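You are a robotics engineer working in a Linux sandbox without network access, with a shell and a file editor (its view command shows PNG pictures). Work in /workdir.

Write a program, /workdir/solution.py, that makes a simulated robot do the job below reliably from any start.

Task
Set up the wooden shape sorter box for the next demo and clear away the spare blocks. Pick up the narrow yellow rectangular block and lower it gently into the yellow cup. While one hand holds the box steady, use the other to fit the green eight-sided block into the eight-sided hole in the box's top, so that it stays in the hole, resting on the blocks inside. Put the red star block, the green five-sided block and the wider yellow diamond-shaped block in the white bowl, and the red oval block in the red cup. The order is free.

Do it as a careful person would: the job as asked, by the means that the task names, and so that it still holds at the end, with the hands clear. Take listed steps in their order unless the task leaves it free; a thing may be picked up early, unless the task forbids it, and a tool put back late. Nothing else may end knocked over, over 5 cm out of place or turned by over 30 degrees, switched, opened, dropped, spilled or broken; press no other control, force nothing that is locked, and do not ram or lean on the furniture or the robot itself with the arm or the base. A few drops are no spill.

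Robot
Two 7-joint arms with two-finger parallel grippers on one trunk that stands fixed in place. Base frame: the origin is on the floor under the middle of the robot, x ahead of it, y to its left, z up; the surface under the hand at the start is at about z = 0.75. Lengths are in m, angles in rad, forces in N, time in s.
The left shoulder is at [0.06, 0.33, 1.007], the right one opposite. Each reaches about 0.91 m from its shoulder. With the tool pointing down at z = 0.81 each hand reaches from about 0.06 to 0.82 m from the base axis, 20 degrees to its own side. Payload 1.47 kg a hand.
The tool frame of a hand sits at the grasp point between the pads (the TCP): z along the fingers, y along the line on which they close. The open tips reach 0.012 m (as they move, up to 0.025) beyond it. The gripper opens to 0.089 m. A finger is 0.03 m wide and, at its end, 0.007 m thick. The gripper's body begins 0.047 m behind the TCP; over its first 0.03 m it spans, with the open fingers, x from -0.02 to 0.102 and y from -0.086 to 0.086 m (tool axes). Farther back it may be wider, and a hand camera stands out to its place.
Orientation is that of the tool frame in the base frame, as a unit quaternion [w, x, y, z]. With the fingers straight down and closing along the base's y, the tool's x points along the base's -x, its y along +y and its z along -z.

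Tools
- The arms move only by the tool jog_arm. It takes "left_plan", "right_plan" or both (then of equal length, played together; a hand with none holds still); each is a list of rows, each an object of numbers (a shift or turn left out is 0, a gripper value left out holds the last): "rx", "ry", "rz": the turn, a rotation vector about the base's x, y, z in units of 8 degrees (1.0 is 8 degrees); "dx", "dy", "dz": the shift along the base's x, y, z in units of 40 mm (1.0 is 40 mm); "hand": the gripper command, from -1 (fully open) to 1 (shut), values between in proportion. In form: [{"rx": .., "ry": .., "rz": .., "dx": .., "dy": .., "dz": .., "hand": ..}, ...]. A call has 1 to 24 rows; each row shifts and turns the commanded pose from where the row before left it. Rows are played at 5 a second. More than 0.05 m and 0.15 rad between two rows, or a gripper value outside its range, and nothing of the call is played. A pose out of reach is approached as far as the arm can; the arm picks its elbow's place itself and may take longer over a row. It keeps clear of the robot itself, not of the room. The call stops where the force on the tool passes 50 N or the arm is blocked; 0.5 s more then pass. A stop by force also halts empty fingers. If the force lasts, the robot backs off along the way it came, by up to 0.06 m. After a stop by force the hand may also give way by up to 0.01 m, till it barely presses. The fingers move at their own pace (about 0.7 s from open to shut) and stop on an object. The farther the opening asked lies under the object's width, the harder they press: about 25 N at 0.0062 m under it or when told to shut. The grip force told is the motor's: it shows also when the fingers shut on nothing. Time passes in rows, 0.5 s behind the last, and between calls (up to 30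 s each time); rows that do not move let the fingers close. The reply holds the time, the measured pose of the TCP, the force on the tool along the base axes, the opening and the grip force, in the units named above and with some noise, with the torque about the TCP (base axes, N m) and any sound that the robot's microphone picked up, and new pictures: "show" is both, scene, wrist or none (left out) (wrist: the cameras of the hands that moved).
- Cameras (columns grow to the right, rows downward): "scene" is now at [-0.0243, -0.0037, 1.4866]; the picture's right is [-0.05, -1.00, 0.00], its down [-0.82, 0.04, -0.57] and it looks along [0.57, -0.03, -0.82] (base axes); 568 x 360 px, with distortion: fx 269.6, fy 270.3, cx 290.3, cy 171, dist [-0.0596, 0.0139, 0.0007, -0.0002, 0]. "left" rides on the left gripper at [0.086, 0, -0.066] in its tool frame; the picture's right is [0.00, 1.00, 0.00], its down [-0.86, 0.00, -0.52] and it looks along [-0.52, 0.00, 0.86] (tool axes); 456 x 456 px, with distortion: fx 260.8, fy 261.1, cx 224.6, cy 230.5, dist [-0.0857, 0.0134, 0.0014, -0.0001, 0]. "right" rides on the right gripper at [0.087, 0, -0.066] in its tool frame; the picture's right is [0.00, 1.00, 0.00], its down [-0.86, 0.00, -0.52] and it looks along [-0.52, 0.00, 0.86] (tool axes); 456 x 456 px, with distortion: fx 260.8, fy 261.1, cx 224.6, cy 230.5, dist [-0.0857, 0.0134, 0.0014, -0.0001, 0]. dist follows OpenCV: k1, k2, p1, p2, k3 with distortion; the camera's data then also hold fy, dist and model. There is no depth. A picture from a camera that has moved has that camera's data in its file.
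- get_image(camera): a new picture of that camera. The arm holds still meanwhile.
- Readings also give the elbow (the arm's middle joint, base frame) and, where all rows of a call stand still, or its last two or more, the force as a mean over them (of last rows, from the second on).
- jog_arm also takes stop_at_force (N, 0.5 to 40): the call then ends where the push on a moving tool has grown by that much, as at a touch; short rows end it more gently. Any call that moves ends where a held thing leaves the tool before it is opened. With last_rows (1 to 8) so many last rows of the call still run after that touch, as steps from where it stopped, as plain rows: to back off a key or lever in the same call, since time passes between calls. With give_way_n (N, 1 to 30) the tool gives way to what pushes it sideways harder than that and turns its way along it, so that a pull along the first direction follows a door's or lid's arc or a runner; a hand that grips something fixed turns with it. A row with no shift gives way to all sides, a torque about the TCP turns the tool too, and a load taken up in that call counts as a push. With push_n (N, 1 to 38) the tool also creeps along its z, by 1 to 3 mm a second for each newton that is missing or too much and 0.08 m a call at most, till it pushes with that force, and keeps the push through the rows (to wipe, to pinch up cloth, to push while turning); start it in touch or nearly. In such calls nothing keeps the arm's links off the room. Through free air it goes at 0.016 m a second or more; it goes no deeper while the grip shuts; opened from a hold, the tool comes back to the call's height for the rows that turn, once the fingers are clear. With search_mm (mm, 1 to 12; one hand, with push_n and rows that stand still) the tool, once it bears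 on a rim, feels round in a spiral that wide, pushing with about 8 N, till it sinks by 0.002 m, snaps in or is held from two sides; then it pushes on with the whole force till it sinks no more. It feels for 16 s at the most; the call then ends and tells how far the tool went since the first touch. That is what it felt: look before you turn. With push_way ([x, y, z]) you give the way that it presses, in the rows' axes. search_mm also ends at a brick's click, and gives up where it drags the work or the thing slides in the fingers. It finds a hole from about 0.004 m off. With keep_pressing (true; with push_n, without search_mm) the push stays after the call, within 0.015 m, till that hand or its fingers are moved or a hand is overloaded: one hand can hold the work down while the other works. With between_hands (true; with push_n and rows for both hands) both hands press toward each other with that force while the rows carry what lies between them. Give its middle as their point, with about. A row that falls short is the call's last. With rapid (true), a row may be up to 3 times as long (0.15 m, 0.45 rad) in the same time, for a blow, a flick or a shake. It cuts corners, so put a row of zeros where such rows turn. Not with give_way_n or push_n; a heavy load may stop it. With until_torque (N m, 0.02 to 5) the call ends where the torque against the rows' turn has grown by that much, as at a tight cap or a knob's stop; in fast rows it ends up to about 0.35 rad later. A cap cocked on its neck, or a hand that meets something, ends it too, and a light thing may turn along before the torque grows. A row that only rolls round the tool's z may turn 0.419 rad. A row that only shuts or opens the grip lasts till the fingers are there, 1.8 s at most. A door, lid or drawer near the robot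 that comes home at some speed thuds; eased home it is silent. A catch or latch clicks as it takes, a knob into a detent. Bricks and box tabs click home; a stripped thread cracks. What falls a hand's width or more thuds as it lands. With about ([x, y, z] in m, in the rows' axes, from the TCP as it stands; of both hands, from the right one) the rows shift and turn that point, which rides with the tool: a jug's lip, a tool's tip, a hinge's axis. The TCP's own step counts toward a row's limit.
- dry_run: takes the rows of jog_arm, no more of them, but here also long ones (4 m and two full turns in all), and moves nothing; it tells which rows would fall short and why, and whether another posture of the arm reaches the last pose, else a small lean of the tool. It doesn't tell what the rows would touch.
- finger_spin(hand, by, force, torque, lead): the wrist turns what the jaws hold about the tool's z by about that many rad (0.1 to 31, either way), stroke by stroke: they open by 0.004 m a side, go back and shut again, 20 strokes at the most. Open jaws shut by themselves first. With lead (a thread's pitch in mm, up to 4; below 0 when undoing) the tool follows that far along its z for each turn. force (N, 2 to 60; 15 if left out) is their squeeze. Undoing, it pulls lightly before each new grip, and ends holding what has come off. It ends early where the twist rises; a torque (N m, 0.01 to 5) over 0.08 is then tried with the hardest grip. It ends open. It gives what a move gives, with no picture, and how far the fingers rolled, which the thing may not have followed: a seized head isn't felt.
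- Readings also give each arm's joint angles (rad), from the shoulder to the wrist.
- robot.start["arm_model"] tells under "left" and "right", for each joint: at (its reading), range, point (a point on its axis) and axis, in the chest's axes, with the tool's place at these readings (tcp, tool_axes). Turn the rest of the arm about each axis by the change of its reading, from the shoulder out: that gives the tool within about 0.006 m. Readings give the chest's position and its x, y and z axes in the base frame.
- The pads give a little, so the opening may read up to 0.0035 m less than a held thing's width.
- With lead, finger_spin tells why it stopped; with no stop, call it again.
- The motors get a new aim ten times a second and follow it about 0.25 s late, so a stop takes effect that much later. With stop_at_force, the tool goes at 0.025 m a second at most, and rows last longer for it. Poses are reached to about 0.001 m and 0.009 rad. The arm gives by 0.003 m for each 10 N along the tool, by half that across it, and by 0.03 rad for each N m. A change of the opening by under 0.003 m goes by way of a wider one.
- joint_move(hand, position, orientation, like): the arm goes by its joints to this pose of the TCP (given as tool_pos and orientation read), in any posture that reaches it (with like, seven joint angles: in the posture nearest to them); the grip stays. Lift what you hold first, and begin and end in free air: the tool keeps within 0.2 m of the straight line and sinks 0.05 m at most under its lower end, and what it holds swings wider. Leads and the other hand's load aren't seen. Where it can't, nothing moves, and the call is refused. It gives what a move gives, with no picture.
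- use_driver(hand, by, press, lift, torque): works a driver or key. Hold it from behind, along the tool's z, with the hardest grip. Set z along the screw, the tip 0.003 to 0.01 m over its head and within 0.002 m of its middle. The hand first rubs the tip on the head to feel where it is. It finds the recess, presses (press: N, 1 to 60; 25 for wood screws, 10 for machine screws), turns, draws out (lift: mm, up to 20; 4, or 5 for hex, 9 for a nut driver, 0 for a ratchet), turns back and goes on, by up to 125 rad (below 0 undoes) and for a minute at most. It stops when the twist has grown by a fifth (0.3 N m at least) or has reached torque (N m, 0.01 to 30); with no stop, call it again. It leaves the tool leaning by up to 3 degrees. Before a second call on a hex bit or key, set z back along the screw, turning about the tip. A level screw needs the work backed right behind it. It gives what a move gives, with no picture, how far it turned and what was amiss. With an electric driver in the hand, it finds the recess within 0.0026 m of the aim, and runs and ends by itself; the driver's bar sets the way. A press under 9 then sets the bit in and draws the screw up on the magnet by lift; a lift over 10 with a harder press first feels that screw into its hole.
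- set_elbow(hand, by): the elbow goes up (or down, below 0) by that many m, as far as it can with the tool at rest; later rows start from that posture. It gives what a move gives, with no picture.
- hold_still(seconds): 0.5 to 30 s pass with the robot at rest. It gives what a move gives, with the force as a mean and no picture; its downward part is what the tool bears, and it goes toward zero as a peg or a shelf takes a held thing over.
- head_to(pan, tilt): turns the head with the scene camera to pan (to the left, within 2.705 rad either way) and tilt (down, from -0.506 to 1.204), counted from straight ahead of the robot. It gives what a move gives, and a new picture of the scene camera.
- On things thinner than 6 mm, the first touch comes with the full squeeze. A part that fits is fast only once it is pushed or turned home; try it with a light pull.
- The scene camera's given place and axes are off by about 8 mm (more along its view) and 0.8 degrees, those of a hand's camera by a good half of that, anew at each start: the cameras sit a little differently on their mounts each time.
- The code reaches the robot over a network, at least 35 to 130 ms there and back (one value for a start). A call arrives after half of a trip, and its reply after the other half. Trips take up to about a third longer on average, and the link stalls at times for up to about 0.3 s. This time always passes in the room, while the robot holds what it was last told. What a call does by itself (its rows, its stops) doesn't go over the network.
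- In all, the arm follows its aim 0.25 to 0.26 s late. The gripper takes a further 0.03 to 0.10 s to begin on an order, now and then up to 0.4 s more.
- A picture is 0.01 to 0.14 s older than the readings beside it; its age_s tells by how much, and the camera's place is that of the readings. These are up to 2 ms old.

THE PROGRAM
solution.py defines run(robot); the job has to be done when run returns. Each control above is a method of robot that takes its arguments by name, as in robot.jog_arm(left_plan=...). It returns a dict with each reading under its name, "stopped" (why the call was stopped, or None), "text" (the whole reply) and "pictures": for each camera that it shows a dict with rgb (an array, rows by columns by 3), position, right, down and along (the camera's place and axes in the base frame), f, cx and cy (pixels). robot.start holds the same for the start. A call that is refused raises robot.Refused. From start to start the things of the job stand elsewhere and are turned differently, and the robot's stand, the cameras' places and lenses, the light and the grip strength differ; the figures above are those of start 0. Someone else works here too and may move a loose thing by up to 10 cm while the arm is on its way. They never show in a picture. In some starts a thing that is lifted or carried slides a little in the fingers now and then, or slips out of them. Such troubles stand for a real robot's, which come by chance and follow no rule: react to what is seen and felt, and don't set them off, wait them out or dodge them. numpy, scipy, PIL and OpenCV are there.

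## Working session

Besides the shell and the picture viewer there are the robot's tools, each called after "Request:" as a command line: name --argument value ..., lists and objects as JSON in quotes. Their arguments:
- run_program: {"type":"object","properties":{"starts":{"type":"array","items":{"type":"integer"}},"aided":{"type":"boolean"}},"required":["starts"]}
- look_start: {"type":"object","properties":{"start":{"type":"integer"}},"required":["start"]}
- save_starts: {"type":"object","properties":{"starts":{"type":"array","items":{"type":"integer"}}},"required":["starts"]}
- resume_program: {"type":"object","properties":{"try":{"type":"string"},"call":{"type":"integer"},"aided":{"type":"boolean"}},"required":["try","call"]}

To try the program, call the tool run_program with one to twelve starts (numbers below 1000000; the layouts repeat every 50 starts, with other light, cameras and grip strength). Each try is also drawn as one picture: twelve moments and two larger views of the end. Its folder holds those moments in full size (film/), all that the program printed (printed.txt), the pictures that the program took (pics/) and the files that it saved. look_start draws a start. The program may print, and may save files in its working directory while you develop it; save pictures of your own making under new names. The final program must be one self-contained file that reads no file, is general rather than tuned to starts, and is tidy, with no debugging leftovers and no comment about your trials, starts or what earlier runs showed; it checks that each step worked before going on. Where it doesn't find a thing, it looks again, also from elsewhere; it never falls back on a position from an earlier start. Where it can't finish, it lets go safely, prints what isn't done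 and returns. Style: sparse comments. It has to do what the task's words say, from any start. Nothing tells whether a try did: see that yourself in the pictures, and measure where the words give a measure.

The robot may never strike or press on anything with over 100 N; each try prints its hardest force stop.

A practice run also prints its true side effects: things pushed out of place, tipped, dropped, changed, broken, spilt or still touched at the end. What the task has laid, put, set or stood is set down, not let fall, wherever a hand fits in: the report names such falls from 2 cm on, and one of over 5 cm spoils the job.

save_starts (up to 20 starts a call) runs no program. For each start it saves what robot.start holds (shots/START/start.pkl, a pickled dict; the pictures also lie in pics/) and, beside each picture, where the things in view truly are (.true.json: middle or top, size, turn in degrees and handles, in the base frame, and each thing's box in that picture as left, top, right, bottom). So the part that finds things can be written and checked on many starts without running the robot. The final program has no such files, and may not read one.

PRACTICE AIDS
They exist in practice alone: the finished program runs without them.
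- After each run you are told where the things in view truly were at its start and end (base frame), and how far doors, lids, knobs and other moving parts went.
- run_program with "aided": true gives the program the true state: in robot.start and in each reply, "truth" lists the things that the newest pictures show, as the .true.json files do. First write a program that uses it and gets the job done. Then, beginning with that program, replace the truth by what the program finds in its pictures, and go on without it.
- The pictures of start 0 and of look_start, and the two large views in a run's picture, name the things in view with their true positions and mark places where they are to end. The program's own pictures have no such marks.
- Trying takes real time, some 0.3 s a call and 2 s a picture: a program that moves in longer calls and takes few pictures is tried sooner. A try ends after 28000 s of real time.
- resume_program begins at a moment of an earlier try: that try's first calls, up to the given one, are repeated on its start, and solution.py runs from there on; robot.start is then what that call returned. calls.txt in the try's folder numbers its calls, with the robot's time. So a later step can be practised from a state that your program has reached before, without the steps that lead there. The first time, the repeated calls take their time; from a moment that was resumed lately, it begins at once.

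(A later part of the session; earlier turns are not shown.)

```bash
cd /workdir && cat src/d_world.py src/e_arm.py
```

```text
# ---------------------------------------------------------------- what stands where

class World:
    """The things as last seen. A thing that is not where it was is forgotten till a picture shows it again.

    done: the blocks in their goals, kept in the goal's frame so that they move with it."""

    def __init__(self):
        self.things, self.done, self.held, self.last_seen = {}, {}, None, {}

    def missing(self):
        return [name for name in SHAPES if name not in {*self.things, *self.done, self.held}]

    def contents(self, goal):
        holder = self.things.get(goal)
        return [Thing(name, holder.to_base(block.centre), holder.axes @ block.axes)
                for name, block in self.done.items() if holder and GOALS[name] == goal]

    def obstacles(self):
        return [*self.things.values(), *self.contents("bowl"), *self.contents("box")]

    def stow(self, block):
        holder = self.things[GOALS[block.name]]
        self.things.pop(block.name, None)
        self.done[block.name] = Thing(block.name, holder.to_own(block.centre), holder.axes.T @ block.axes)

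    def holder_of(self, block):
        """The vessel that a block is in, or the box that it is on or in."""
        holders = (self.things[name] for name in ("box", *VESSELS) if name in self.things)
        return next((holder for holder in holders if holder.beside(block.centre) < 0), None)

    def in_goal(self, block):
        holder = self.holder_of(block)
        return bool(holder) and holder.name == GOALS[block.name] and block.bottom < holder.top - 0.02

    def in_front(self, view, thing):
        """The things that may hide part of a thing."""
        def distance(other):
            return norm(other.centre[:2] - view.origin[:2])

        holder = self.holder_of(thing) if thing.name in GOALS else None
        if holder and holder.name == "box":
            return []
        others = [other for other in self.obstacles() if other.name != thing.name and other is not holder]
        if thing.name == "box":
            return [other for other in others if other.top > BOX_TOP]
        return [other for other in others if distance(other) < distance(thing) and thing.beside(other.centre) > 0]

    def see(self, view):
        self.last_seen.update({name: thing.centre for name, thing in self.things.items()})
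        for name in SHAPES:
            if name in self.things:
                self.check(view, self.things[name])
            if name in self.missing() and name not in GOALS:
                view.hide([self.things["box"]] if "box" in self.things else [])
                found = find_box(view) if name == "box" else find_vessel(view, name)
                if found and found.sure:
                    self.things[name] = found
        for colour in {SHAPES[name].colour for name in self.missing() if name in GOALS}:
            self.find_blocks(view, colour)

    def check(self, view, thing):
        view.hide(self.in_front(view, thing))
        shown, spread = view.shown(thing), view.spread(thing.centre)
        if shown < (0.6 if thing.name in GOALS else 0.35):
            return
        holder = self.holder_of(thing) if thing.name in GOALS else None
        fit = best_of(refine(view, start, TILTING if holder and holder.name == "bowl" else ON_LEVEL)
                      for start in (thing, slide(view, thing, thing.spread + spread)))
        if thing.name in GOALS and shown > 0.8 and spread < 0.005 < thing.spread:
            del self.things[thing.name]
            self.identify(view, thing.shape.colour, [(fit.centre if fit.sure else thing.centre, holder)])
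        elif fit.sure:
            if spread < 1.25 * thing.spread or norm(fit.centre - thing.centre) > 0.6 * (spread + thing.spread):
                self.things[thing.name] = fit
        elif shown > (0.85 if thing.name in GOALS else 0.5) and spread < max(0.008, 1.25 * thing.spread):
            if spread < 0.006 or view.filled(thing) < 0.4:
                del self.things[thing.name]

    def find_blocks(self, view, colour):
        """Looks for blocks in the patches of a colour that no known thing explains."""
        known = [thing.corners for thing in self.obstacles() if thing.shape.colour == colour]
        explained = view.hands | view.silhouette(known, 4)
        box = self.things.get("box")
        if box:
            top = box.corners[:4]
            explained |= view.silhouette([box.corners], 2) & ~view.silhouette([np.r_[top, top + 0.04 * UP]])
            explained |= view.silhouette([box.to_base(at_height(hole, box.shape.height / 2)) for hole in HOLES], 1)
        holders = [self.things[name] for name in ("box", *VESSELS) if name in self.things]
        for pixel, area in find_patches((view.masks[colour] > 0) & ~explained):
            places = []
            for holder in [None, *holders]:
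                place = view.on_level(pixel, (holder.floor(holder.centre) if holder else TABLE) + 0.024)
                if holder:
                    borne = holder.beside(place) < 0.005
                else:
                    borne = all(other.beside(place) > 0 for other in holders)
                within = 0.15 < place[0] < 1.0 and abs(place[1]) < 0.62
                if borne and within and 0.00015 < area / view.scale(place) ** 2 < 0.005:
                    places.append((place, holder))
            self.identify(view, colour, places)

    def identify(self, view, colour, places):
        """Names the block of a colour at one of the places; of two claims to a name, the clearer one keeps it."""
        names = [name for name in GOALS if SHAPES[name].colour == colour and name not in {*self.done, self.held}]
        free = [name for name in names if name not in self.things]
        fits = []
        for (place, holder), name in itertools.product(places, names if free else []):
            level = holder.floor(place) if holder else TABLE
            view.hide(self.in_front(view, Thing.resting(name, place, level=level)))
            fit = fit_block(view, name, place, level, TILTING if holder and holder.name == "bowl" else ON_LEVEL)
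            taken = any(other.beside(fit.centre) < 0 for other in self.obstacles() if other.name in GOALS)
            if fit.sure and view.shown(fit) > 0.6 and not taken:
                fits.append(fit)
        for fit in sorted(fits, key=lambda thing: -thing.score):
            rival = self.things.get(fit.name)
            if rival and fit.score - 30 * fit.spread < rival.score - 30 * rival.spread:
                continue
            if rival:
                self.things[free[0]] = Thing(free[0], rival.centre, rival.axes, 0.0, 0.012)
            self.things[fit.name] = fit
            return

    def find_in_goal(self, view, name):
        """A block as a picture from above shows it in its goal, if it does."""
        goal = self.things[GOALS[name]]
        inner = view.into(goal)
        if goal.name == "box":
            hole = goal.to_base(at_height(HOLE, 0))
            tries = (Thing.resting(name, hole, goal.axes, SEAT + up) for up in np.arange(0, 0.037, 0.003))
            fit = best_of(refine(inner, block, 0.1 * ON_LEVEL) for block in tries)
        elif goal.name == "bowl":
            patches = find_patches((view.masks[SHAPES[name].colour] > 0) & ~inner.blind)
            pixel, area = max(patches, key=lambda patch: patch[1], default=(None, 0))
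            if area / view.scale(goal.centre) ** 2 < 0.0003:
                return None
            place = view.on_level(pixel, TABLE + 0.038)
            level = goal.floor(place) + 0.003
            fit = fit_block(inner, name, place, level, TILTING)
            return fit if fit.sure else Thing.resting(name, place, level=level)
        else:
            fit = fit_block(inner, name, goal.centre, goal.floor(goal.centre))
        return fit if fit.sure else None

    def review(self, view, goal):
        """Notes where the blocks in a goal have come to rest; one that isn't seen there is missing again."""
        for block in self.contents(goal):
            found = self.find_in_goal(view, block.name)
            if found:
                self.stow(found)
            else:
                self.last_seen[block.name] = block.centre
                del self.done[block.name]


# ---------------------------------------------------------------- the arms
# A pose is [x, y, z, yaw, lean x, lean y]: the tool points down with its camera toward yaw, then leans.

SHOULDER = {"left": np.array([0.06, 0.33, 1.007]), "right": np.array([0.06, -0.33, 1.007])}
UPPER_ARM, FOREARM, WRIST_OFFSET, HAND_LENGTH = 0.2977, 0.3512, 0.076, 0.247
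WIDEST, GRASP_PLAY, RELEASE_PLAY = 0.089, 0.016, 0.005
RISE = np.array([0.0, 0.0, 1.0, 0.0, 0.0, 0.0])
BOX_CORNERS = np.array(list(itertools.product((0, 1), repeat=3)))


class Setback(Exception):
    """A step did not go as planned."""


def tool_axes(poses):
    return turn(np.cross(at_height(poses[..., 4:], 0), UP)) @ about_z(poses[..., 3]) * [1, -1, -1]


def poses_from(side, positions, axes, roll=0.0):
    """Poses whose yaw lies within half a turn of the arm's own bearing plus roll."""
    z = axes[..., 2]
    lean = unit(z[..., :2]) * np.arccos(np.clip(-z[..., 2:], -1, 1))
    yaw = bearing((turn(np.cross(UP, at_height(lean, 0))) @ axes)[..., 0])
    near = bearing(positions - HAND_LENGTH * z - SHOULDER[side]) + roll
    return np.concatenate([positions, (near + wrap(yaw - near))[..., None], lean], -1)


def posture(side, poses):
    """The span from shoulder to wrist, the wrist's bend, the hand's roll and the arm's joints, with the elbow up."""
    x, _, z = np.moveaxis(tool_axes(poses), -1, 0)
    flange = poses[..., :3] - HAND_LENGTH * z - SHOULDER[side]
    out = unit(flange - dot(flange, z)[..., None] * z)
    wrist = flange - WRIST_OFFSET * out
    span = norm(wrist)
    fold = np.arccos(np.clip((span ** 2 + FOREARM ** 2 - UPPER_ARM ** 2) / (2 * span * FOREARM), -1, 1))
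    slope = (np.arcsin(wrist[..., 2] / span) - fold)[..., None]
    from_elbow, forearm = (np.cos(s) * unit(at_height(wrist, 0)) + np.sin(s) * UP for s in (slope, slope - 0.22))
    roll = np.arctan2(dot(np.cross(x, forearm), z), dot(forearm, x))
    joints = np.array([0 * wrist, wrist - FOREARM * from_elbow, wrist, flange, flange + 0.08 * z]) + SHOULDER[side]
    return span, dot(forearm, out), np.maximum(np.abs(roll), np.abs(poses[..., 3] - bearing(flange))), joints


def strain(side, poses):
    """How hard poses are on an arm; infinite where it can't take them."""
    span, bend, roll, _ = posture(side, poses)
    cost = (excess(span, 0.61, 0.03) + excess(span, 0.28, -0.06) + excess(bend, 0.55, -0.25)
            + excess(roll, 0, 3) + excess(roll, 2, 0.5))
    return np.where((span < 0.644) & (span > 0.18) & (bend > 0.15) & (roll < 2.7), cost, np.inf)


def within_reach(side, pose):
    """The pose, leaning outward as far as the arm needs to reach it."""
    pose = np.array(pose, float)
    while posture(side, pose)[0] > 0.642 and norm(pose[4:]) < 1.1:
        pose[4:] += 0.02 * unit((pose[:3] - SHOULDER[side])[:2])
    return pose


def tip_length(opening):
    return np.sqrt(0.055 ** 2 - (opening / 2 - 0.0095) ** 2) - 0.0305


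def gripper_boxes(opening):
    """Low and high corners of boxes round the fingers (six), their links (two), the body, camera and wrist."""
    w, t = opening / 2, tip_length(opening)
    finger = np.array([[(-0.015, w, t - 0.018), (0.015, w + 0.007, t)],
                       [(-0.015, w, t - 0.04), (0.015, w + 0.0115, t - 0.018)],
                       [(-0.017, w, t - 0.054), (0.017, w + 0.02, t - 0.04)],
                       [(-0.019, 0.6 * w, -0.077), (0.019, w + 0.042, t - 0.054)]])
    both = np.stack([finger, np.sort(finger * [1, -1, 1], 1)], 1).reshape(-1, 2, 3)
    return np.r_[both, [[(-0.04, -0.06, -0.15), (0.04, 0.06, -0.07)], [(0.02, -0.045, -0.12), (0.105, 0.045, -0.047)],
                        [(-0.045, -0.045, -0.3), (0.045, 0.045, -0.15)]]]


def gripper_points(opening):
    """Points on the edges of the gripper's boxes, and the room that each should keep."""
    points, margins = [], []
    for i, (low, high) in enumerate(gripper_boxes(opening)):
        counts = np.ceil((high - low) / ([0.015, 0.02, 0.006] if i < 6 else 0.03)).astype(int) + 1
        grid = np.array(list(itertools.product(*(np.linspace(0, 1, n) for n in counts))))
        grid = grid[(grid % 1 == 0).sum(1) >= 2]
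        points.append(low + grid * (high - low))
        margins.append(np.full(len(grid), 0.0 if i < 6 else 0.008))
    return np.concatenate(points), np.concatenate(margins)


def carry_to(poses, points):
    """Points of the tool frame in the base frame, for each pose."""
    return points @ np.swapaxes(tool_axes(poses), -1, -2) + poses[..., None, :3]


def arm_balls(side, poses, opening):
    """The centres and radii of balls that fill an arm and its gripper, for each pose."""
    w, joints = opening / 2, posture(side, poses)[3]
    half = np.array([(0, w + 0.004, 0.012, 0.016), (0, w + 0.006, -0.012, 0.017), (0, w + 0.018, -0.04, 0.027),
                     (0, w + 0.018, -0.065, 0.027), (0, 0.022, -0.095, 0.046), (0, 0.022, -0.13, 0.046),
                     (0.07, 0.015, -0.08, 0.042)])
    gripper = np.r_[half, half * [1, -1, 1, 1]]
    links = np.concatenate([np.linspace(a, b, n + 1, axis=-2)[..., 1:, :]
                            for a, b, n in zip(joints, joints[1:], (5, 7, 1, 2))], -2)
    return np.concatenate([carry_to(poses, gripper[:, :3]), links], -2), np.r_[gripper[:, 3], np.full(15, 0.06)]


def room_between(first, second):
    """The least gap between two sets of balls."""
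    gaps = norm(first[0][..., None, :] - second[0][..., None, :, :]) - first[1][:, None] - second[1]
    return gaps.min((-1, -2))


def waypoints(route, step):
    """Poses along a route, at most step apart."""
    poses = [route[0]]
    for a, b in zip(route, route[1:]):
        count = int(np.ceil(max(norm((b - a)[:3]) / step, norm((b - a)[3:]) / 0.13, 1e-6)))
        poses += list(np.linspace(a, b, count + 1)[1:])
    return np.array(poses)


def finger_edges(opening):
    """Points and directions of the open fingertips' outline, as the hand's own camera sees it."""
    w, t = opening / 2, tip_length(opening) - 0.0014
    starts = np.array([(0.015, 0.0072, -0.014), (0.015, 0.0066, 0), (0.012, -0.0005, -0.0003), (-0.0137, -0.0005, -0.004)])
    ends = np.array([(0.015, 0.0072, -0.002), (0.015, 0.002, 0), (-0.012, -0.0005, -0.0003), (-0.0137, -0.0005, -0.03)])
    starts, ends = starts + [0, w, t], ends + [0, w, t]
    return along_lines(np.r_[starts, ends * [1, -1, 1]], np.r_[ends, starts * [1, -1, 1]], 0.0015)[:2]


class Hand:
    """One arm with its gripper and camera.

    held: the block that it holds, in the tool frame; grasp: how it took that; aim: the pose that it is making for."""

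    def __init__(self, robot, side):
        self.robot, self.side, self.sign = robot, side, 1 if side == "left" else -1
        self.mount, self.held, self.grasp, self.aim = np.zeros(6), None, None, np.zeros(6)
        self.seeming = np.zeros(3)
        self.read(robot.start)

    def read(self, reply):
        def reading(name):
            return np.array(reply[f"{self.side}_{name}"], float)

        self.axes = Rotation.from_quat(np.roll(reading("orientation"), -1)).as_matrix()
        self.pose = poses_from(self.side, reading("tool_pos"), self.axes, self.sign * reading("joint angles")[6])
        self.opening, self.force = float(reading("opening")), reading("ft_force")

    def play(self, rows, **options):
        reply = self.robot.jog_arm(**{f"{self.side}_plan": rows}, **options)
        self.read(reply)
        if self.held and reply["stopped"]:
            self.read(self.robot.hold_still(seconds=0.5))
        if self.held and self.opening < 0.015:
            self.held = None
            raise Setback("it slipped out of the fingers")
        return reply

    def move(self, route, step=0.04, **options):
        """Goes through the poses of a route; tells why it stopped short, if it did."""
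        poses = waypoints([self.pose, *route], step)
        axes = tool_axes(poses)
        turns = Rotation.from_matrix(axes[1:] @ np.swapaxes(axes[:-1], 1, 2)).as_rotvec(degrees=True) / 8
        rows = [dict(zip(("dx", "dy", "dz", "rx", "ry", "rz"), map(float, row)))
                for row in np.c_[np.diff(poses[:, :3], axis=0) / 0.04, turns]]
        rows.append({"dz": 0.0})
        for first in range(0, len(rows), 24):
            stopped = self.play(rows[first:first + 24], **options)["stopped"]
            if stopped:
                return stopped
            if norm((self.pose - poses[:first + 25][-1])[:3]) > 0.025:
                raise Setback(f"the {self.side} arm fell short")
        return None

    def go(self, route, tolerance=0.005, step=0.04):
        """Goes through a route in free air, and corrects till the end is met."""
        for _ in range(5):
            stopped = self.move(route, step)
            if stopped:
                raise Setback(f"the {self.side} arm was stopped: {stopped}")
            route = route[-1:]
            miss = norm((self.pose - route[0])[:3]) + 0.08 * norm((self.pose - route[0])[3:])
            if miss < tolerance:
                return
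        if miss > tolerance + 0.003:
            raise Setback(f"the {self.side} arm fell short")

    def lower(self, pose, force, step=0.005):
        """Feels its way to a pose; tells whether it touched something first."""
        return self.move([pose], step, stop_at_force=force) is not None

    def grip(self, opening):
        if abs(opening - self.opening) > 0.002:
            self.play([{"hand": float(np.clip(1 - 2 * opening / WIDEST, -1, 1))}])
            self.play([{"dz": 0.0}])

    def release(self):
        """Opens just enough to let go; gives the block as it then stands."""
        block, self.held, self.grasp = self.carried(), None, None
        self.grip(max(np.ptp(block.corners @ self.axes[:, 1]), self.opening + 0.001) + RELEASE_PLAY)
        return block

    def hold(self, block):
        self.held = Thing(block.name, (block.centre - self.pose[:3]) @ self.axes, self.axes.T @ block.axes)

    def carried(self):
        return Thing(self.held.name, self.pose[:3] + self.axes @ self.held.centre, self.axes @ self.held.axes)

    def regard(self, view, level=None):
        """Notes how the block sits in the fingers. While its level is known, that shows how far off it seems."""
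        fit = fit_held(view, self.carried().moved(self.axes @ self.seeming), self.axes)
        if fit.sure:
            if level:
                ray = fit.centre - view.origin
                self.seeming = np.clip(ray * (fit.centre[2] - level) / ray[2], -0.005, 0.005) @ self.axes
            self.hold(fit.moved(-self.axes @ self.seeming))

    def parts(self):
        """The corners of the gripper's boxes, in the base frame."""
        return [carry_to(self.pose, low + BOX_CORNERS * (high - low)) for low, high in gripper_boxes(self.opening)]

    def snap(self):
        return self.play([{"dz": 0.0}], show="wrist")["pictures"][self.side]

    def calibrate(self, pictures):
        """Finds how the camera sits on its mount, from pictures of the open fingers; tells whether it could."""
        origin, axes = camera_pose(pictures[-1])
        light = cv2.GaussianBlur(np.max([picture["rgb"].mean(2) for picture in pictures], 0), (0, 0), 0.6)
        edges = finger_edges(self.opening)

        def model(mount):
            camera = Camera(pictures[0], (origin - self.pose[:3]) @ self.axes, self.axes.T @ axes, mount)
            return camera.project_edges(*edges)

        def everywhere(pixels):
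            return np.ones(pixels.shape[:-1], bool)

        right, down = rising_shift(light, everywhere, *model(np.zeros(6)), 21) / pictures[0]["f"]
        spread = np.array([0.004, 0.004, 0.01, 0.017, 0.017, 0.017])
        rough = np.array([-0.1 * right, -0.1 * down, 0, 0, 0, 0]) / spread
        mount, share = lock_on(light, everywhere, model, np.diag(spread), (8, 6, 4, 2, 1.5), rough)
        if share > 0.6:
            self.mount = mount
        return share > 0.8
```

```bash
cd /workdir && cat src/f_plan.py
```

```text
# ---------------------------------------------------------------- planning

LEANS = (0.0, 0.1, 0.2, 0.3, 0.42, 0.55, -0.2, -0.4)
TALL_GEAR = np.array([0.78, 0.47]), 0.19  # the bench's far left corner, which the hands keep away from
SIDE_GEAR = -0.45, TABLE + 0.09  # and its right end, which they keep above
HOLDS = np.array([(0.054, 0.052), (0.054, -0.052), (0.025, 0.054), (0.025, -0.054), (0.057, -0.025),
                  (-0.01, 0.059), (-0.04, 0.059)])  # solid places on the box's top, in its frame
FITTING_WAIT = 0.09  # how far over its seat the octagon waits for the other hand
FREE_SPOTS = np.array(list(itertools.product(np.arange(0.42, 0.67, 0.04), np.arange(-0.28, 0.29, 0.04))))


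class Plan:
    """A pose for a hand, with the block's pose there and its width between the pads.

    A grasp also tells how the block is to rest later, and whether it goes straight to its goal;
    a pose that steadies the box tells the fitting that it goes with."""

    def __init__(self, hand, pose, cost, block=None, width=0.0, rest=None, fitting=None):
        self.hand, self.pose, self.cost, self.block, self.width = hand, pose, cost, block, width
        self.rest, self.direct, self.fitting = rest, True, fitting

    def held(self):
        axes = tool_axes(self.pose)
        return Thing(self.block.name, (self.block.centre - self.pose[:3]) @ axes, axes.T @ self.block.axes)


def cheapest(plans):
    return min((plan for plan in plans if plan and plan.cost < np.inf), key=lambda plan: plan.cost, default=None)


def apart(a, b):
    return norm((a - b)[..., :3]) + 0.15 * norm((a - b)[..., 3:])


def near_gear(points):
    """What it costs that the gripper's points come near the bench's other gear."""
    beyond = np.minimum(SIDE_GEAR[0] - points[..., 1], SIDE_GEAR[1] - points[..., 2]).max(-1)
    return excess(norm(points[..., :2] - TALL_GEAR[0]).min(-1), TALL_GEAR[1], -0.05) + excess(beyond, -0.01, 0.025)


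def grasps_on(hand, block):
    """Grasps from above, and for a lying block those that let a quarter turn stand it up."""
    ways = [(way, lean, False) for way in block.shape.grips @ block.axes.T if abs(way[2]) < 0.17 for lean in LEANS]
    if not block.upright:
        ways.append((np.cross(UP, block.axes[:, 2]), -0.5, True))
    for (way, lean, erects), sign in itertools.product(ways, (1, -1)):
        way = sign * unit(at_height(way, 0))
        span = (block.corners - block.centre) @ way
        yaw = bearing(way) + QUARTER
        axes = tool_axes(np.r_[0, 0, 0, yaw, lean * heading(yaw)])
        middle = block.centre + way * (span.max() + span.min()) / 2
        if erects:
            tip = at_height(middle, max(middle[2] - 0.008, block.bottom + 0.0105))
        else:
            tip = at_height(middle, block.top) + axes[:, 2] * (0.014 if block.name == "octagon" else 0.016)
        pose = poses_from(hand.side, tip - axes[:, 2] * tip_length(np.ptp(span)), axes)
        end = -np.sign(block.axes[:, 2] @ axes[:, 2])
        rest = np.diag([1, end, end]) if erects or block.upright else block.axes
        yield Plan(hand, pose, lean ** 2 + np.ptp(span) / 0.02, block, np.ptp(span), rest)


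class Planner:
    def __init__(self, world, hands):
        self.world, self.hands, self.known = world, hands, {}

    def other(self, hand):
        return self.hands[hand is self.hands[0]]

    def crowding(self, poses, opening, held=None, skip=None):
        """What it costs that the gripper, and the block that it holds, come near to things."""
        local, margins = gripper_points(opening)
        own = np.ones(len(local), bool)
        if held:
            load = np.r_[held.corners, (held.corners + np.roll(held.corners, 1, 0)) / 2]
            local, margins = np.r_[local, load], np.r_[margins, np.zeros(len(load))]
            own = np.r_[own, np.zeros(len(load), bool)]
        points = carry_to(poses, local)
        over_table = (points[:, own, 2] - margins[own]).min(1) - TABLE
        cost = np.where(over_table < 0.001, np.inf, excess(over_table, 0.006, -0.006))
        for thing in self.world.obstacles():
            near = ((points[..., 2] < thing.top + 0.022)
                    & (norm(points[..., :2] - thing.centre[:2]) < thing.shape.radius + 0.05))
            if thing.name == skip or not near.any():
                continue
            entered = (thing.beside(poses) < 0) & (thing.name not in GOALS)
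            near &= own | ~entered[:, None]
            room = np.ones(near.shape)
            room[near] = thing.room(points[near], np.broadcast_to(entered[:, None], near.shape)[near])
            room = (room - margins).min(1) - (0.004 if thing.name in self.world.done else 0)
            cost += np.where(room < np.where(entered, -0.004, 0.001), np.inf, 3 * excess(room, 0.012, -0.012))
            cost += excess(room, 0.004, -0.003)
        return cost + near_gear(points[:, margins > 0])

    def costs(self, hand, poses, opening, held=None, skip=None):
        """The costs of coming straight down to poses; a hand is loath to give up its aim."""
        cost = np.maximum(strain(hand.side, poses), strain(hand.side, poses + 0.03 * RISE))
        able = cost < np.inf
        if able.any():
            cost[able] += self.crowding(poses[able], opening, held, skip)
        return cost - 1.5 * (apart(poses, hand.aim) < 0.018)

    def spots(self, name, goal):
        """Places in a goal, or else on the table, for a block, each with a cost; and the yaws to try there."""
        yaws = np.arange(24) * np.pi / 12
        if goal is None:
            things = [thing for thing in self.world.obstacles() if thing.name != name]
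            room = np.min([thing.beside(FREE_SPOTS) - 0.05 * (thing.name == "box") for thing in things], 0)
            home = self.world.things.get(GOALS[name])
            onward = min(norm(home.centre - at) for at in SHOULDER.values()) if home else np.inf
            far = [norm(FREE_SPOTS - at[:2]) for at in SHOULDER.values() if not home or norm(home.centre - at) <= onward]
            cost = excess(room, 0.1, -0.03) + excess(np.max(far, 0), 0.58, 0.08)
            best = np.argsort(cost)[:24]
            return FREE_SPOTS[best], cost[best], yaws[::2]
        if goal.name == "box":
            return goal.to_base(at_height([HOLE], 0))[:, :2], np.zeros(1), bearing(goal.axes[:, 0]) + yaws[::3]
        if goal.name != "bowl":
            offsets = np.r_[[[0, 0]], ring(8, 0.002), ring(12, 0.0045)]
            return goal.centre[:2] + offsets, excess(norm(offsets), 0, 0.006), yaws
        offsets = np.concatenate([ring(18, radius) for radius in (0.018, 0.025, 0.032, 0.04)])
        places, inside = goal.centre[:2] + offsets, self.world.contents("bowl")
        cost = ((norm(offsets) - (0.018 if len(inside) == 2 else 0.027)) / 0.012) ** 2
        if len(inside) == 1:
            cost += norm(places - inside[0].centre[:2]) / 0.006 - 7
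        return places, cost, yaws

    def placements(self, grasp, held, goal, avoid=()):
        """Ways to set a held block down in a goal, or on the table if that is None; the cheapest come first."""
        places, place_costs, yaws = self.spots(held.name, goal)
        place_costs = place_costs + sum(4 * np.exp(-(norm(places - spot[:2]) / 0.012) ** 2) for spot in avoid)
        i, j = np.divmod(np.arange(len(places) * len(yaws)), len(yaws))
        centres, axes = at_height(places[i], 0), (about_z(yaws) @ grasp.rest)[j]
        corners = held.shape.corners @ np.swapaxes(axes, 1, 2) + centres[:, None]
        level = TABLE if goal is None else SEAT if goal.name == "box" else goal.floor(corners)
        centres[:, 2] = (level - corners[..., 2]).max(1)
        tools = axes @ held.axes.T
        poses = poses_from(grasp.hand.side, centres - tools @ held.centre, tools)
        cost, clear = place_costs[i], 0.0
        if goal and goal.name == "box":
            if abs(grasp.rest[2, 2]) < 0.9:
                return
            tips = carry_to(poses, gripper_points(grasp.width)[0])[..., 2].min(1)
            lift = np.maximum(BOX_TOP + 0.0015 - tips, 0)
            poses[:, 2], centres[:, 2], clear = poses[:, 2] + lift, centres[:, 2] + lift, 0.012
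            cost = cost + excess(lift, 0.012, 0.005)
        elif goal:
            cost = cost + excess(centres[:, 2] + corners[..., 2].min(1), goal.floor(goal.centre), 0.015)
        cost = cost + self.costs(grasp.hand, poses + clear * RISE, grasp.width + RELEASE_PLAY, held, held.name)
        for k in np.argsort(cost)[:np.isfinite(cost).sum()]:
            yield Plan(grasp.hand, poses[k], cost[k], Thing(held.name, centres[k], axes[k]), grasp.width)

    def grasp(self, block):
        """The best grasp on a block, given where it has to go; it may be one for setting it aside first."""
        goal = self.world.things[GOALS[block.name]]
        known = self.known.setdefault((block.name, len(self.world.done), *(goal.centre // 0.02)), {})

        def onward(grasp, goal):
            key = (grasp.hand.side, goal is None, round(grasp.width, 3), *np.abs(grasp.held().axes[:, 2]).round(1),
                   *np.round([tool_axes(grasp.pose)[2, 0], grasp.rest[2, 2] ** 2], 2))
            if key not in known:
                plans = self.placements(grasp, grasp.held(), goal)
                fits = goal and goal.name == "box"
                plan = self.steadying(plans, holds[self.other(grasp.hand)]) if fits else next(plans, None)
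                known[key] = plan.cost if plan else np.inf
            return known[key]

        holds = {hand: self.holds(hand) for hand in self.hands if goal.name == "box"}
        grasps = [grasp for hand in self.hands for grasp in grasps_on(hand, block)]
        for hand in self.hands:
            own = [grasp for grasp in grasps if grasp.hand is hand]
            for width in {round(grasp.width, 3) for grasp in own}:
                alike = [grasp for grasp in own if round(grasp.width, 3) == width]
                costs = self.costs(hand, np.array([grasp.pose for grasp in alike]), width + GRASP_PLAY, skip=block.name)
                for grasp, cost in zip(alike, costs):
                    grasp.cost += cost
        standing = Thing.resting(block.name, block.centre)
        eventual = min(onward(grasp, goal) for hand in self.hands for grasp in grasps_on(hand, standing))
        if eventual == np.inf:
            return None
        best = None
        for grasp in sorted(grasps, key=lambda plan: plan.cost):
            if grasp.cost + eventual >= (best.cost if best else np.inf):
                break
            aside = eventual + (5 if abs(grasp.rest[2, 2]) > 0.9 else 9)
            grasp.direct = onward(grasp, goal) < aside or onward(grasp, goal) < aside + onward(grasp, None)
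            grasp.cost += onward(grasp, goal) if grasp.direct else aside + onward(grasp, None)
            best = cheapest([best, grasp])
        return best

    def holds(self, hand):
        """The poses in which a shut hand can bear on the box's top, and their costs."""
        box = self.world.things["box"]
        mark, way, lean, flip = np.array(list(itertools.product(
            range(len(HOLDS)), np.arange(24) * np.pi / 12, (0.35, 0.55, 0.75, 0.95, 1.15), (0, np.pi)))).T
        axes = tool_axes(np.c_[np.zeros((len(way), 3)), way + flip, lean[:, None] * heading(way)])
        touch = box.to_base(at_height(HOLDS, box.shape.height / 2))[mark.astype(int)]
        edge = tip_length(0) * axes[..., 2] - 0.015 * np.sign(axes[:, 2:, 0]) * axes[..., 0]
        poses = poses_from(hand.side, touch - edge, axes)
        # The wrist stays on its own side of the other arm.
        across = SHOULDER[self.other(hand).side]
        beside = -hand.sign * np.cross(poses[:, :3] - HAND_LENGTH * axes[..., 2] - across, unit(box.centre - across))[:, 2]
        poses, costs = poses[beside > 0.08], (excess(lean, 0.55, 0.5) + excess(beside, 0.17, -0.06))[beside > 0.08]
        costs += self.costs(hand, poses + 0.012 * RISE, 0.0)
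        return poses[costs < 6], costs[costs < 6]

    def steadying(self, fittings, holds):
        """The best of the ways to fit the octagon, with the hold on the box that goes best with it."""
        pairs, (poses, costs) = [], holds
        for fitting in fittings if len(poses) else []:
            fitter, hand = fitting.hand, self.other(fitting.hand)
            there = arm_balls(hand.side, poses, 0.0)
            room = np.min([room_between(there, arm_balls(fitter.side, fitting.pose + up * RISE, fitting.width))
                           for up in (0, FITTING_WAIT)], 0)
            total = np.where(room > 0.01, fitting.cost + costs + 5 * excess(room, 0.055, -0.04), np.inf)
            pairs.append(Plan(hand, poses[total.argmin()], total.min(), fitting=fitting))
        return cheapest(pairs)

    def route(self, hand, goal):
        """A way to a goal, over all that stands near it or may have been moved there, and round the other arm."""
        other, routes = self.other(hand), []
        other_arm = arm_balls(other.side, other.pose, other.opening)
        local = np.r_[gripper_points(hand.opening)[0], hand.held.corners if hand.held else np.zeros((0, 3))]
        middle, aside = (hand.pose + goal) / 2, np.array([0, 0.14 * hand.sign, 0, 0, 0, 0])
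        drawn_back = np.r_[min(middle[0], 0.42), np.clip(middle[1], -0.3, 0.25), middle[2:]]
        for via in ([], [drawn_back], [goal + aside], [hand.pose + aside]):
            swept = carry_to(waypoints([hand.pose, *via, goal], 0.04) * (1 - RISE), local)
            tops = [thing.top for thing in self.world.obstacles() if thing.beside(swept[:, ::5]).min() < 0.1]
            tops.append(TABLE + 0.062 if "box" in self.world.things else BOX_TOP + 0.04)
            lowest = max(tops) + 0.025 - swept[..., 2].min()
            for height in np.maximum(sorted((hand.pose[2], goal[2]), reverse=True), lowest):
                route = [within_reach(hand.side, np.r_[pose[:2], height, pose[3:]]) for pose in (hand.pose, *via, goal)]
                poses = waypoints([hand.pose, *route, goal], 0.03)
                room = room_between(arm_balls(hand.side, poses, hand.opening), other_arm)
                cost = 5 * excess(room, 0.055, -0.04).max() + near_gear(carry_to(poses, local)).max()
                if room.min() > min(0.005, room[0] - 0.002):
                    routes.append((cost + 0.3 * len(via) + 0.01 * len(routes), route + [goal]))
        if not routes:
            raise Setback("the other arm is in the way")
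        return min(routes, key=lambda entry: entry[0])[1]
```

```bash
cd /workdir && cat src/g_job.py; cat dev/harness.py; cat build.sh; cat dev/show.sh
```

```text
# ---------------------------------------------------------------- the job

PARKED = {"left": np.array([0.28, 0.5, 1.1, 0.5, 0, 0]), "right": np.array([0.28, -0.5, 1.1, -0.5, 0, 0])}
LOOKOUTS = {"left": [(0.42, 0.22, 1.12, 0, 0.3, 0), (0.58, 0.08, 1.12, 0, 0.3, 0), (0.58, 0.08, 1.1, 0, 0.65, 0)],
            "right": [(0.42, -0.24, 1.12, 0, 0.3, 0), (0.6, -0.26, 1.12, 0, 0.3, 0), (0.58, -0.2, 1.1, 0, 0.65, 0)]}
MORE_LOOKOUTS = {"left": [(0.33, 0.05, 1.05, 0, 0.3, 0), (0.45, 0.36, 1.05, -0.5, 0.3, -0.1),
                          (0.7, 0.12, 1.05, -0.4, 0.45, -0.1), (0.52, 0.0, 1.03, 0, 0.4, 0)],
                 "right": [(0.33, -0.12, 1.03, 0.3, 0.3, 0), (0.45, -0.45, 1.03, 0, 0.3, 0),
                           (0.72, -0.38, 1.03, 0, 0.45, 0), (0.72, -0.1, 1.03, 0.3, 0.45, 0.1)]}


def lookout(hand, place, height=1.03):
    """A pose that has the hand's camera right over a place."""
    yaw = bearing(place[:2] - SHOULDER[hand.side][:2])
    return within_reach(hand.side, np.r_[place[:2] - 0.06 * heading(yaw), height, yaw, 0.3 * heading(yaw)])


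class Job:
    def __init__(self, robot):
        self.robot, self.world = robot, World()
        self.hands = [Hand(robot, "left"), Hand(robot, "right")]
        self.planner = Planner(self.world, self.hands)
        self.troubles, self.laid = (Setback, robot.Refused), set()

    def run(self):
        for hand in self.hands:
            self.park(hand)
        for hand in self.hands:
            self.survey(hand)
        for name in list(GOALS) * 2:
            if name not in self.world.done:
                self.transfer(name)

    def finish(self):
        self.put_away()
        for hand in self.hands * 2:
            try:
                self.park(hand)
            except self.troubles as trouble:
                print(f"The {hand.side} hand was not parked: {trouble}.")
        for name, goal in GOALS.items():
            if name not in self.world.done:
                print(f"Not done: the {name} block is not in the {goal}.")

    # -------------------------------------------------------- moving and looking

    def carrier(self):
        return next((hand for hand in self.hands if hand.held), None)

    def travel(self, hand, goal, tolerance=0.005):
        goal = within_reach(hand.side, goal)
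        route = self.planner.route(hand, goal) if apart(hand.pose * (1 - RISE), goal * (1 - RISE)) > 0.02 else [goal]
        hand.go(route, tolerance, 0.03 if hand.held else 0.04)

    def rise(self, hand, height):
        hand.go([within_reach(hand.side, hand.pose + height * RISE)], step=0.02)

    def park(self, hand):
        if apart(hand.pose, PARKED[hand.side]) > 0.02:
            self.travel(hand, PARKED[hand.side], 0.015)

    def bring(self, hand, pose):
        self.park(self.planner.other(hand))
        self.travel(hand, pose)

    def look(self, hand, level=None):
        """Takes a picture from a hand, and notes how that holds its block and what stands where."""
        view = View(hand.snap(), hand.mount)
        if hand.held:
            hand.regard(view, level)
        carried = [self.carrier().carried().corners] if self.carrier() else []
        view.blind = view.hands = view.silhouette(hand.parts()[:8] + self.planner.other(hand).parts() + carried, 3)
        self.world.see(view)
        return view

    def survey(self, hand):
        """A first look over the bench, whose pictures also serve to calibrate the hand's camera."""
        hand.grip(WIDEST)
        pictures, parts = [], []
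        for pose in LOOKOUTS[hand.side] + MORE_LOOKOUTS[hand.side]:
            self.bring(hand, pose)
            pictures.append(hand.snap())
            parts.append(hand.parts()[:8])
            if len(pictures) >= len(LOOKOUTS[hand.side]) and hand.calibrate(pictures):
                break
        for picture, fingers in zip(pictures, parts):
            self.world.see(View(picture, hand.mount, fingers))

    def nearest_hand(self, place):
        def effort(hand):
            return norm(place - SHOULDER[hand.side]) + 0.3 * norm(place - hand.pose[:3])

        return self.carrier() or min(self.hands, key=effort)

    def look_into(self, name, hand=None):
        """A picture from right above a vessel or the box."""
        for _ in range(3):
            place = self.find(name).centre
            hand = hand or self.nearest_hand(place)
            self.bring(hand, lookout(hand, place, self.find(name).top + 0.14))
            view = self.look(hand)
            if name in self.world.things and norm(self.world.things[name].centre - place) < 0.02:
                return view
        raise Setback(f"the {name} did not keep still")

    def vantages(self, name):
        """Hands and poses from which to look for a thing: first round its last place, then all over the bench."""
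        near = self.world.last_seen.get(name)
        if near is not None:
            hand = self.nearest_hand(near)
            for offset in np.r_[[[0, 0]], ring(3, 0.13)]:
                yield hand, lookout(hand, np.clip(near[:2] + offset, [0.33, -0.5], [0.8, 0.33]), 1.05)
        for table in (LOOKOUTS, MORE_LOOKOUTS):
            for hand in [self.carrier()] if self.carrier() else self.hands:
                yield from ((hand, pose) for pose in table[hand.side])

    def find(self, name):
        for count, (hand, pose) in enumerate(self.vantages(name)):
            if name in GOALS and name not in self.world.things and count == 1:
                found = self.world.find_in_goal(self.look_into(GOALS[name]), name)
                if found:
                    self.world.things.setdefault(name, found)
            if name in self.world.things:
                break
            self.bring(hand, pose)
            self.look(hand)
        if name not in self.world.things:
            raise Setback(f"the {name} was not found")
        return self.world.things[name]

    def approach(self, make_plan, heights):
        """Brings a hand down over its planned pose in stages, looking and planning anew at each."""
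        stage, plan = 0, make_plan()
        for _ in range(10):
            hand = plan.hand
            hand.aim = plan.pose
            self.bring(hand, plan.pose + heights[stage] * RISE)
            if not hand.held:
                hand.grip(plan.width + GRASP_PLAY)
            self.look(hand)
            plan = make_plan()
            miss = apart(plan.hand.pose, within_reach(plan.hand.side, plan.pose + heights[stage] * RISE))
            if miss > 0.025:
                stage = 0
            elif stage < len(heights) - 1:
                stage += 1
            elif miss < 0.01:
                return plan
        raise Setback("the target did not keep still")

    # -------------------------------------------------------- the steps

    def transfer(self, name):
        """Takes a block to its goal, by way of the table where one grasp won't do."""
        failures, tried = 0, []
        for _ in range(14):
            hand = self.carrier()
            try:
                if not hand:
                    self.pick(name)
                elif hand.held.name != name or not hand.grasp.direct:
                    self.set_down(hand, None, tried)
                elif name == "octagon":
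                    self.fit(hand)
                else:
                    self.set_down(hand, GOALS[name], tried)
            except self.troubles as trouble:
                print(f"{name}: {trouble}.")
                failures += 1
                if hand and failures % 3 == 0:
                    hand.grasp.direct = False
                self.regroup()
            if name in self.world.done or failures > 6:
                break
        self.put_away()

    def regroup(self):
        """After a setback the hands draw clear, and whatever fell comes to rest."""
        for hand in sorted(self.hands, key=lambda each: each.held is None):
            if hand.grasp and not hand.held:
                self.world.last_seen[self.world.held] = at_height(hand.pose, TABLE)
                self.world.held = hand.grasp = None
            if hand.pose[2] < 1.0:
                try:
                    hand.move([within_reach(hand.side, hand.pose + 0.06 * RISE)], 0.01)
                except self.troubles:
                    return self.regroup()
        self.robot.hold_still(seconds=1.5)

    def put_away(self):
        """Sets a block that is still held down on the table."""
        tried = []
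        for _ in range(3):
            try:
                if self.carrier():
                    self.set_down(self.carrier(), None, tried)
            except self.troubles:
                self.regroup()

    def pick(self, name):
        """Grasps a block and lifts it, unless it proves to be in its goal already."""
        def make_plan():
            block, goal = self.find(name), self.find(GOALS[name])
            plan = self.planner.grasp(block)
            if self.world.in_goal(block) and (name in self.laid or not plan):
                self.world.stow(block)
                raise Setback("it is in its place already")
            if not plan:
                raise Setback("no grasp has room")
            return plan

        grasp = self.approach(make_plan, (0.085, 0.03))
        hand = grasp.hand
        hand.move([grasp.pose + 0.022 * RISE], 0.01)
        if hand.lower(grasp.pose, 5) and hand.pose[2] > grasp.pose[2] + 0.003:
            raise Setback("the fingers met something")
        hand.grip(0.0)
        if not -0.009 < hand.opening - grasp.width < 0.004:
            hand.grip(max(hand.opening, grasp.width) + GRASP_PLAY)
            raise Setback("the fingers did not close on it")
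        hand.hold(self.world.things.pop(name))
        hand.grasp, self.world.held = grasp, name
        self.laid.discard(name)
        self.look(hand, grasp.block.centre[2])
        self.rise(hand, 0.06)

    def let_go(self, hand, goal):
        """Opens the fingers, and notes the block as being in its goal or on the table."""
        block, self.world.held = hand.release(), None
        if goal:
            self.world.stow(block)
            self.laid.add(block.name)
        else:
            self.world.things[block.name] = Thing.resting(block.name, block.centre, block.axes)

    def set_down(self, hand, goal, tried):
        """Lowers the held block into a vessel, or onto the table if goal is None, and lets go."""
        def make_plan():
            plan = next(self.planner.placements(hand.grasp, hand.held, goal and self.find(goal), tried), None)
            if not plan:
                hand.grasp.direct = False
                raise Setback("there is no room to set it down")
            return plan

        rim = SHAPES[goal].height if goal else 0.02
        plan = self.approach(make_plan, (rim + 0.06, rim + 0.018))
        hand.move([plan.pose + (rim + 0.004) * RISE], 0.01)
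        for force in (4, 7):
            if not hand.lower(plan.pose + 0.008 * RISE, force):
                hand.lower(plan.pose - 0.008 * RISE, 3, 0.0015)
            if hand.pose[2] < plan.pose[2] + 0.012:
                break
        else:
            tried.append(plan.block.centre)
            raise Setback("it met something on the way down")
        self.let_go(hand, goal)
        self.rise(hand, rim + 0.025)
        if goal:
            self.world.review(self.look_into(goal, hand), goal)

    def fit(self, hand):
        """Seats the octagon in its hole while the other hand holds the box down."""
        helper = self.planner.other(hand)

        def fittings():
            plans = list(self.planner.placements(hand.grasp, hand.held, self.find("box")))
            if not plans:
                hand.grasp.direct = False
                raise Setback("the hole can't be reached with this grasp")
            return plans

        def make_plan():
            nonlocal steadying
            steadying = self.planner.steadying(fittings(), self.planner.holds(helper))
            if not steadying:
                hand.grasp.direct = False
                raise Setback("the hands have no room together")
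            return steadying.fitting

        def look_again(fitting):
            self.look(hand)
            plan = min(fittings(), key=lambda each: apart(each.pose, fitting.pose))
            if apart(plan.pose, fitting.pose) > 0.012:
                raise Setback("the box or the block has moved")
            return plan

        steadying = None
        fitting = self.approach(make_plan, (FITTING_WAIT,))
        helper.grip(0.0)
        self.travel(helper, steadying.pose + 0.025 * RISE, 0.003)
        fitting = look_again(fitting)
        self.press(helper, steadying.pose)
        for height in (0.035, 0.014):
            hand.move([fitting.pose + (BOX_TOP - fitting.block.bottom + height) * RISE], 0.01)
            fitting = look_again(fitting)
        hand.move([fitting.pose + (BOX_TOP - fitting.block.bottom + 0.005) * RISE], 0.005)
        if hand.lower(fitting.pose, 4, 0.002) and hand.pose[2] > fitting.pose[2] + 0.004:
            hand.play([{"dz": 0.0}], push_n=8, push_way=[0, 0, -1], search_mm=5)
            if hand.pose[2] > fitting.pose[2] + 0.005:
                raise Setback("it did not go into the hole")
            hand.move([hand.pose + 0.003 * RISE])
        self.let_go(hand, "box")
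        self.rise(hand, 0.06)
        self.rise(helper, 0.03)
        self.world.review(self.look_into("box", hand), "box")

    def press(self, hand, pose):
        """Bears down on the box's top, and keeps doing so."""
        if not hand.lower(pose - 0.008 * RISE, 4, 0.002) or abs(hand.pose[2] - pose[2]) > 0.008:
            raise Setback("the box's top was not where it was seen")
        hand.play([{"dz": 0.0}] * 6, push_n=10, push_way=[0, 0, -1], keep_pressing=True)


def run(robot):
    job = Job(robot)
    try:
        job.run()
    except job.troubles as trouble:
        print(f"Stopped: {trouble}.")
    job.finish()


# ======== dev harness
import pickle as _pk, time as _time, traceback as _tb, builtins as _bi, zlib as _zl
_LOG=[]; _TXT=open('log.txt','w'); _T={}; _S={'n':0,'t':0}
np.set_printoptions(precision=3,suppress=True,linewidth=200)
def _say(*a): _bi.print(f"[{_S['n']} t{_S['t']:.0f} c{_time.process_time():.0f}]",*a,file=_TXT,flush=True)
def print(*a): _say('PRINT',*a); _bi.print(_S['n'],*a)
def _pack(t): return None if t is None else (t.name,t.centre,t.axes,t.score,t.spread)
class _Robot:
    def __init__(s,r): s.r=r; s.start=r.start; s.Refused=r.Refused; s.note(r.start)
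    def note(s,rep):
        _S['t']=rep.get('time',_S['t'])
        if rep.get('truth'):
            _S['truth']={t['name']+('_top' if 'top' in t else ''):t for t in rep['truth']}; _T.update(_S['truth'])
    def __getattr__(s,name):
        def call(**k):
            _S['n']+=1; rep=getattr(s.r,name)(**k); s.note(rep)
            h='left' if 'left_plan' in k or k.get('hand')=='left' else 'right'
            o={a:b for a,b in k.items() if not a.endswith('_plan')}; rows=k.get(h+'_plan',[])
            if h+'_tool_pos' in rep: _say('   ',name,h[0],len(rows),o or '',rows[0] if rows and 'hand' in rows[0] else '','pos',rep[h+'_tool_pos'],'f',rep[h+'_ft_force'],'w',rep[h+'_opening'],rep[h+'_grip_force'],'J',np.round(rep[h+'_joint angles'],1),'el',rep[h+'_elbow'][2],('STOP '+str(rep['stopped'])) if rep.get('stopped') else '')
            extra=[l for l in rep.get('text','').split('\n') if l and not l.startswith(('left_','right_','time','chest','head','truth')) and 'joints allow' not in l]
            if extra and not k.get('show') or any('sound' in l or 'heard' in l for l in extra): _say('      text:',' / '.join(extra)[:400])
            return rep
        return call
_TN={'box':'shape sorter box','yellow cup':'cup yellow_top','red cup':'cup red_top','bowl':'bowl_top'}
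def _desc(t):
    o=f'{t.name} {np.round(t.centre,3)} {"" if t.upright else "LYING "}s{t.score:.2f} sp{t.spread*1000:.0f}'
    tr=_S.get('truth',{}).get(_TN.get(t.name,t.name+' block'))
    if tr:
        c=np.array(tr.get('centre',tr.get('top')),float)
        if t.name in('star','pentagon'): c-=about_z(np.radians(tr['yaw']))[:,1]*.002
        e=(t.centre-c)*1000; p=t.shape.period or 2*np.pi
        o+=f" ERR {np.round(e[:2] if 'top' in tr else e,1)}"+('' if 'top' in tr else f" {np.degrees(wrap(bearing(t.axes[:,0])-np.radians(tr['yaw']),p)):.0f} tilt {np.degrees(np.arccos(min(1,abs(t.axes[2,2])))):.0f}/{tr.get('tilt')}")
    return o
def _wrap(cls,name,fn):
    old=getattr(cls,name); setattr(cls,name,lambda *a,**k: fn(old,*a,**k))
def _init(old,v,picture,mount,parts=()):
    old(v,picture,mount,parts); v.pic,v.mount=picture,mount
_wrap(View,'__init__',_init)
def _see(old,w,v):
    before=dict(w.things); done=dict(w.done); old(w,v)
    for n in SHAPES:
        if w.things.get(n) is not before.get(n): _say('  see',len(_LOG),_desc(w.things[n]) if n in w.things else n+' LOST')
    pic=dict(v.pic); pic['rgb']=cv2.imencode('.png',pic['rgb'])[1]
    _LOG.append(dict(n=_S['n'],pic=pic,mount=v.mount,hands=np.packbits(v.hands),before=[_pack(t) for t in before.values()],after=[_pack(t) for t in w.things.values()],done=[_pack(t) for t in done.values()],held=w.held,inhand=_S.pop('inhand',None),truth=_S.get('truth'),all=dict(_T)))
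_wrap(World,'see',_see)
_fit_held=fit_held
def fit_held(view,block,tool):
    f=_fit_held(view,block,tool); _S['inhand']=(_pack(block),_pack(f),tool)
    _say('  fit ',len(_LOG),'s%.2f'%f.score,'moved',np.round((f.centre-block.centre)@tool*1000,1),np.round(Rotation.from_matrix(f.axes@block.axes.T).as_rotvec(degrees=True)@tool,1)); return f
def _regard(old,h,v,level=None):
    old(h,v,level); _say('  held',_desc(h.carried()),h.seeming*1000)
_wrap(Hand,'regard',_regard)
def _step(name):
    def f(old,j,*a,**k):
        _say('==',name,[x for x in a if isinstance(x,str)]); return old(j,*a,**k)
    return f
for _n in('survey','transfer','pick','set_down','fit','press','regroup','finish'): _wrap(Job,_n,_step(_n))
def _travel(old,j,h,goal,*a):
    _say(' travel',h.side,np.array(goal)); return old(j,h,goal,*a)
_wrap(Job,'travel',_travel)
def _cal(old,h,p):
    r=old(h,p); _say(' calibrate',h.side,r,h.mount*1000); return r
_wrap(Hand,'calibrate',_cal)
def _grasp(old,p,b):
    g=old(p,b); _say(' grasp',b.name,*((g.hand.side,g.pose,'cost',round(g.cost,1),'direct',g.direct,'w',round(g.width,4)) if g else ['NONE'])); return g
_wrap(Planner,'grasp',_grasp)
def _lower(old,h,pose,*a):
    r=old(h,pose,*a); _say(' lower',a,r,'miss',np.round((h.pose-pose)*1000,1)); return r
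_wrap(Hand,'lower',_lower)
def _fig(old,w,v,name):
    r=old(w,v,name); _say(' in_goal',len(_LOG)-1,_desc(r) if r else name+' NOT SEEN'); return r
_wrap(World,'find_in_goal',_fig)
def _st(old,p,F,H):
    r=old(p,F,H)
    if isinstance(F,list): _say(' steadying',*((r.fitting.pose,r.pose,round(r.cost,1)) if r else ['NONE']))
    return r
_wrap(Planner,'steadying',_st)
_run=run
def run(robot):
    try: _run(_Robot(robot))
    except Exception: print(_tb.format_exc()[-700:])
    _say('END'); _pk.dump(_LOG,open('log.pkl','wb'))
#!/bin/bash
cd /workdir; cat src/[a-y]_*.py > solution.py
[ "$1" = dev ] && cat dev/harness.py >> solution.py
python -m py_compile solution.py && rm -rf __pycache__ && wc -l solution.py
#!/bin/bash
# show.sh run from to [all]
f=/workdir/runs/$1/log.txt
if [ "$4" = all ]; then awk -F'[][ ]' -v a=$2 -v b=$3 '$2>=a && $2<=b' $f | grep -v "jog_arm . 1 {'show" | cut -c1-${5:-175}
else awk -F'[][ ]' -v a=$2 -v b=$3 '$2>=a && $2<=b' $f | grep -v "^\[[0-9]* t[0-9]* c[0-9]*\]     " | cut -c1-150; fi
```

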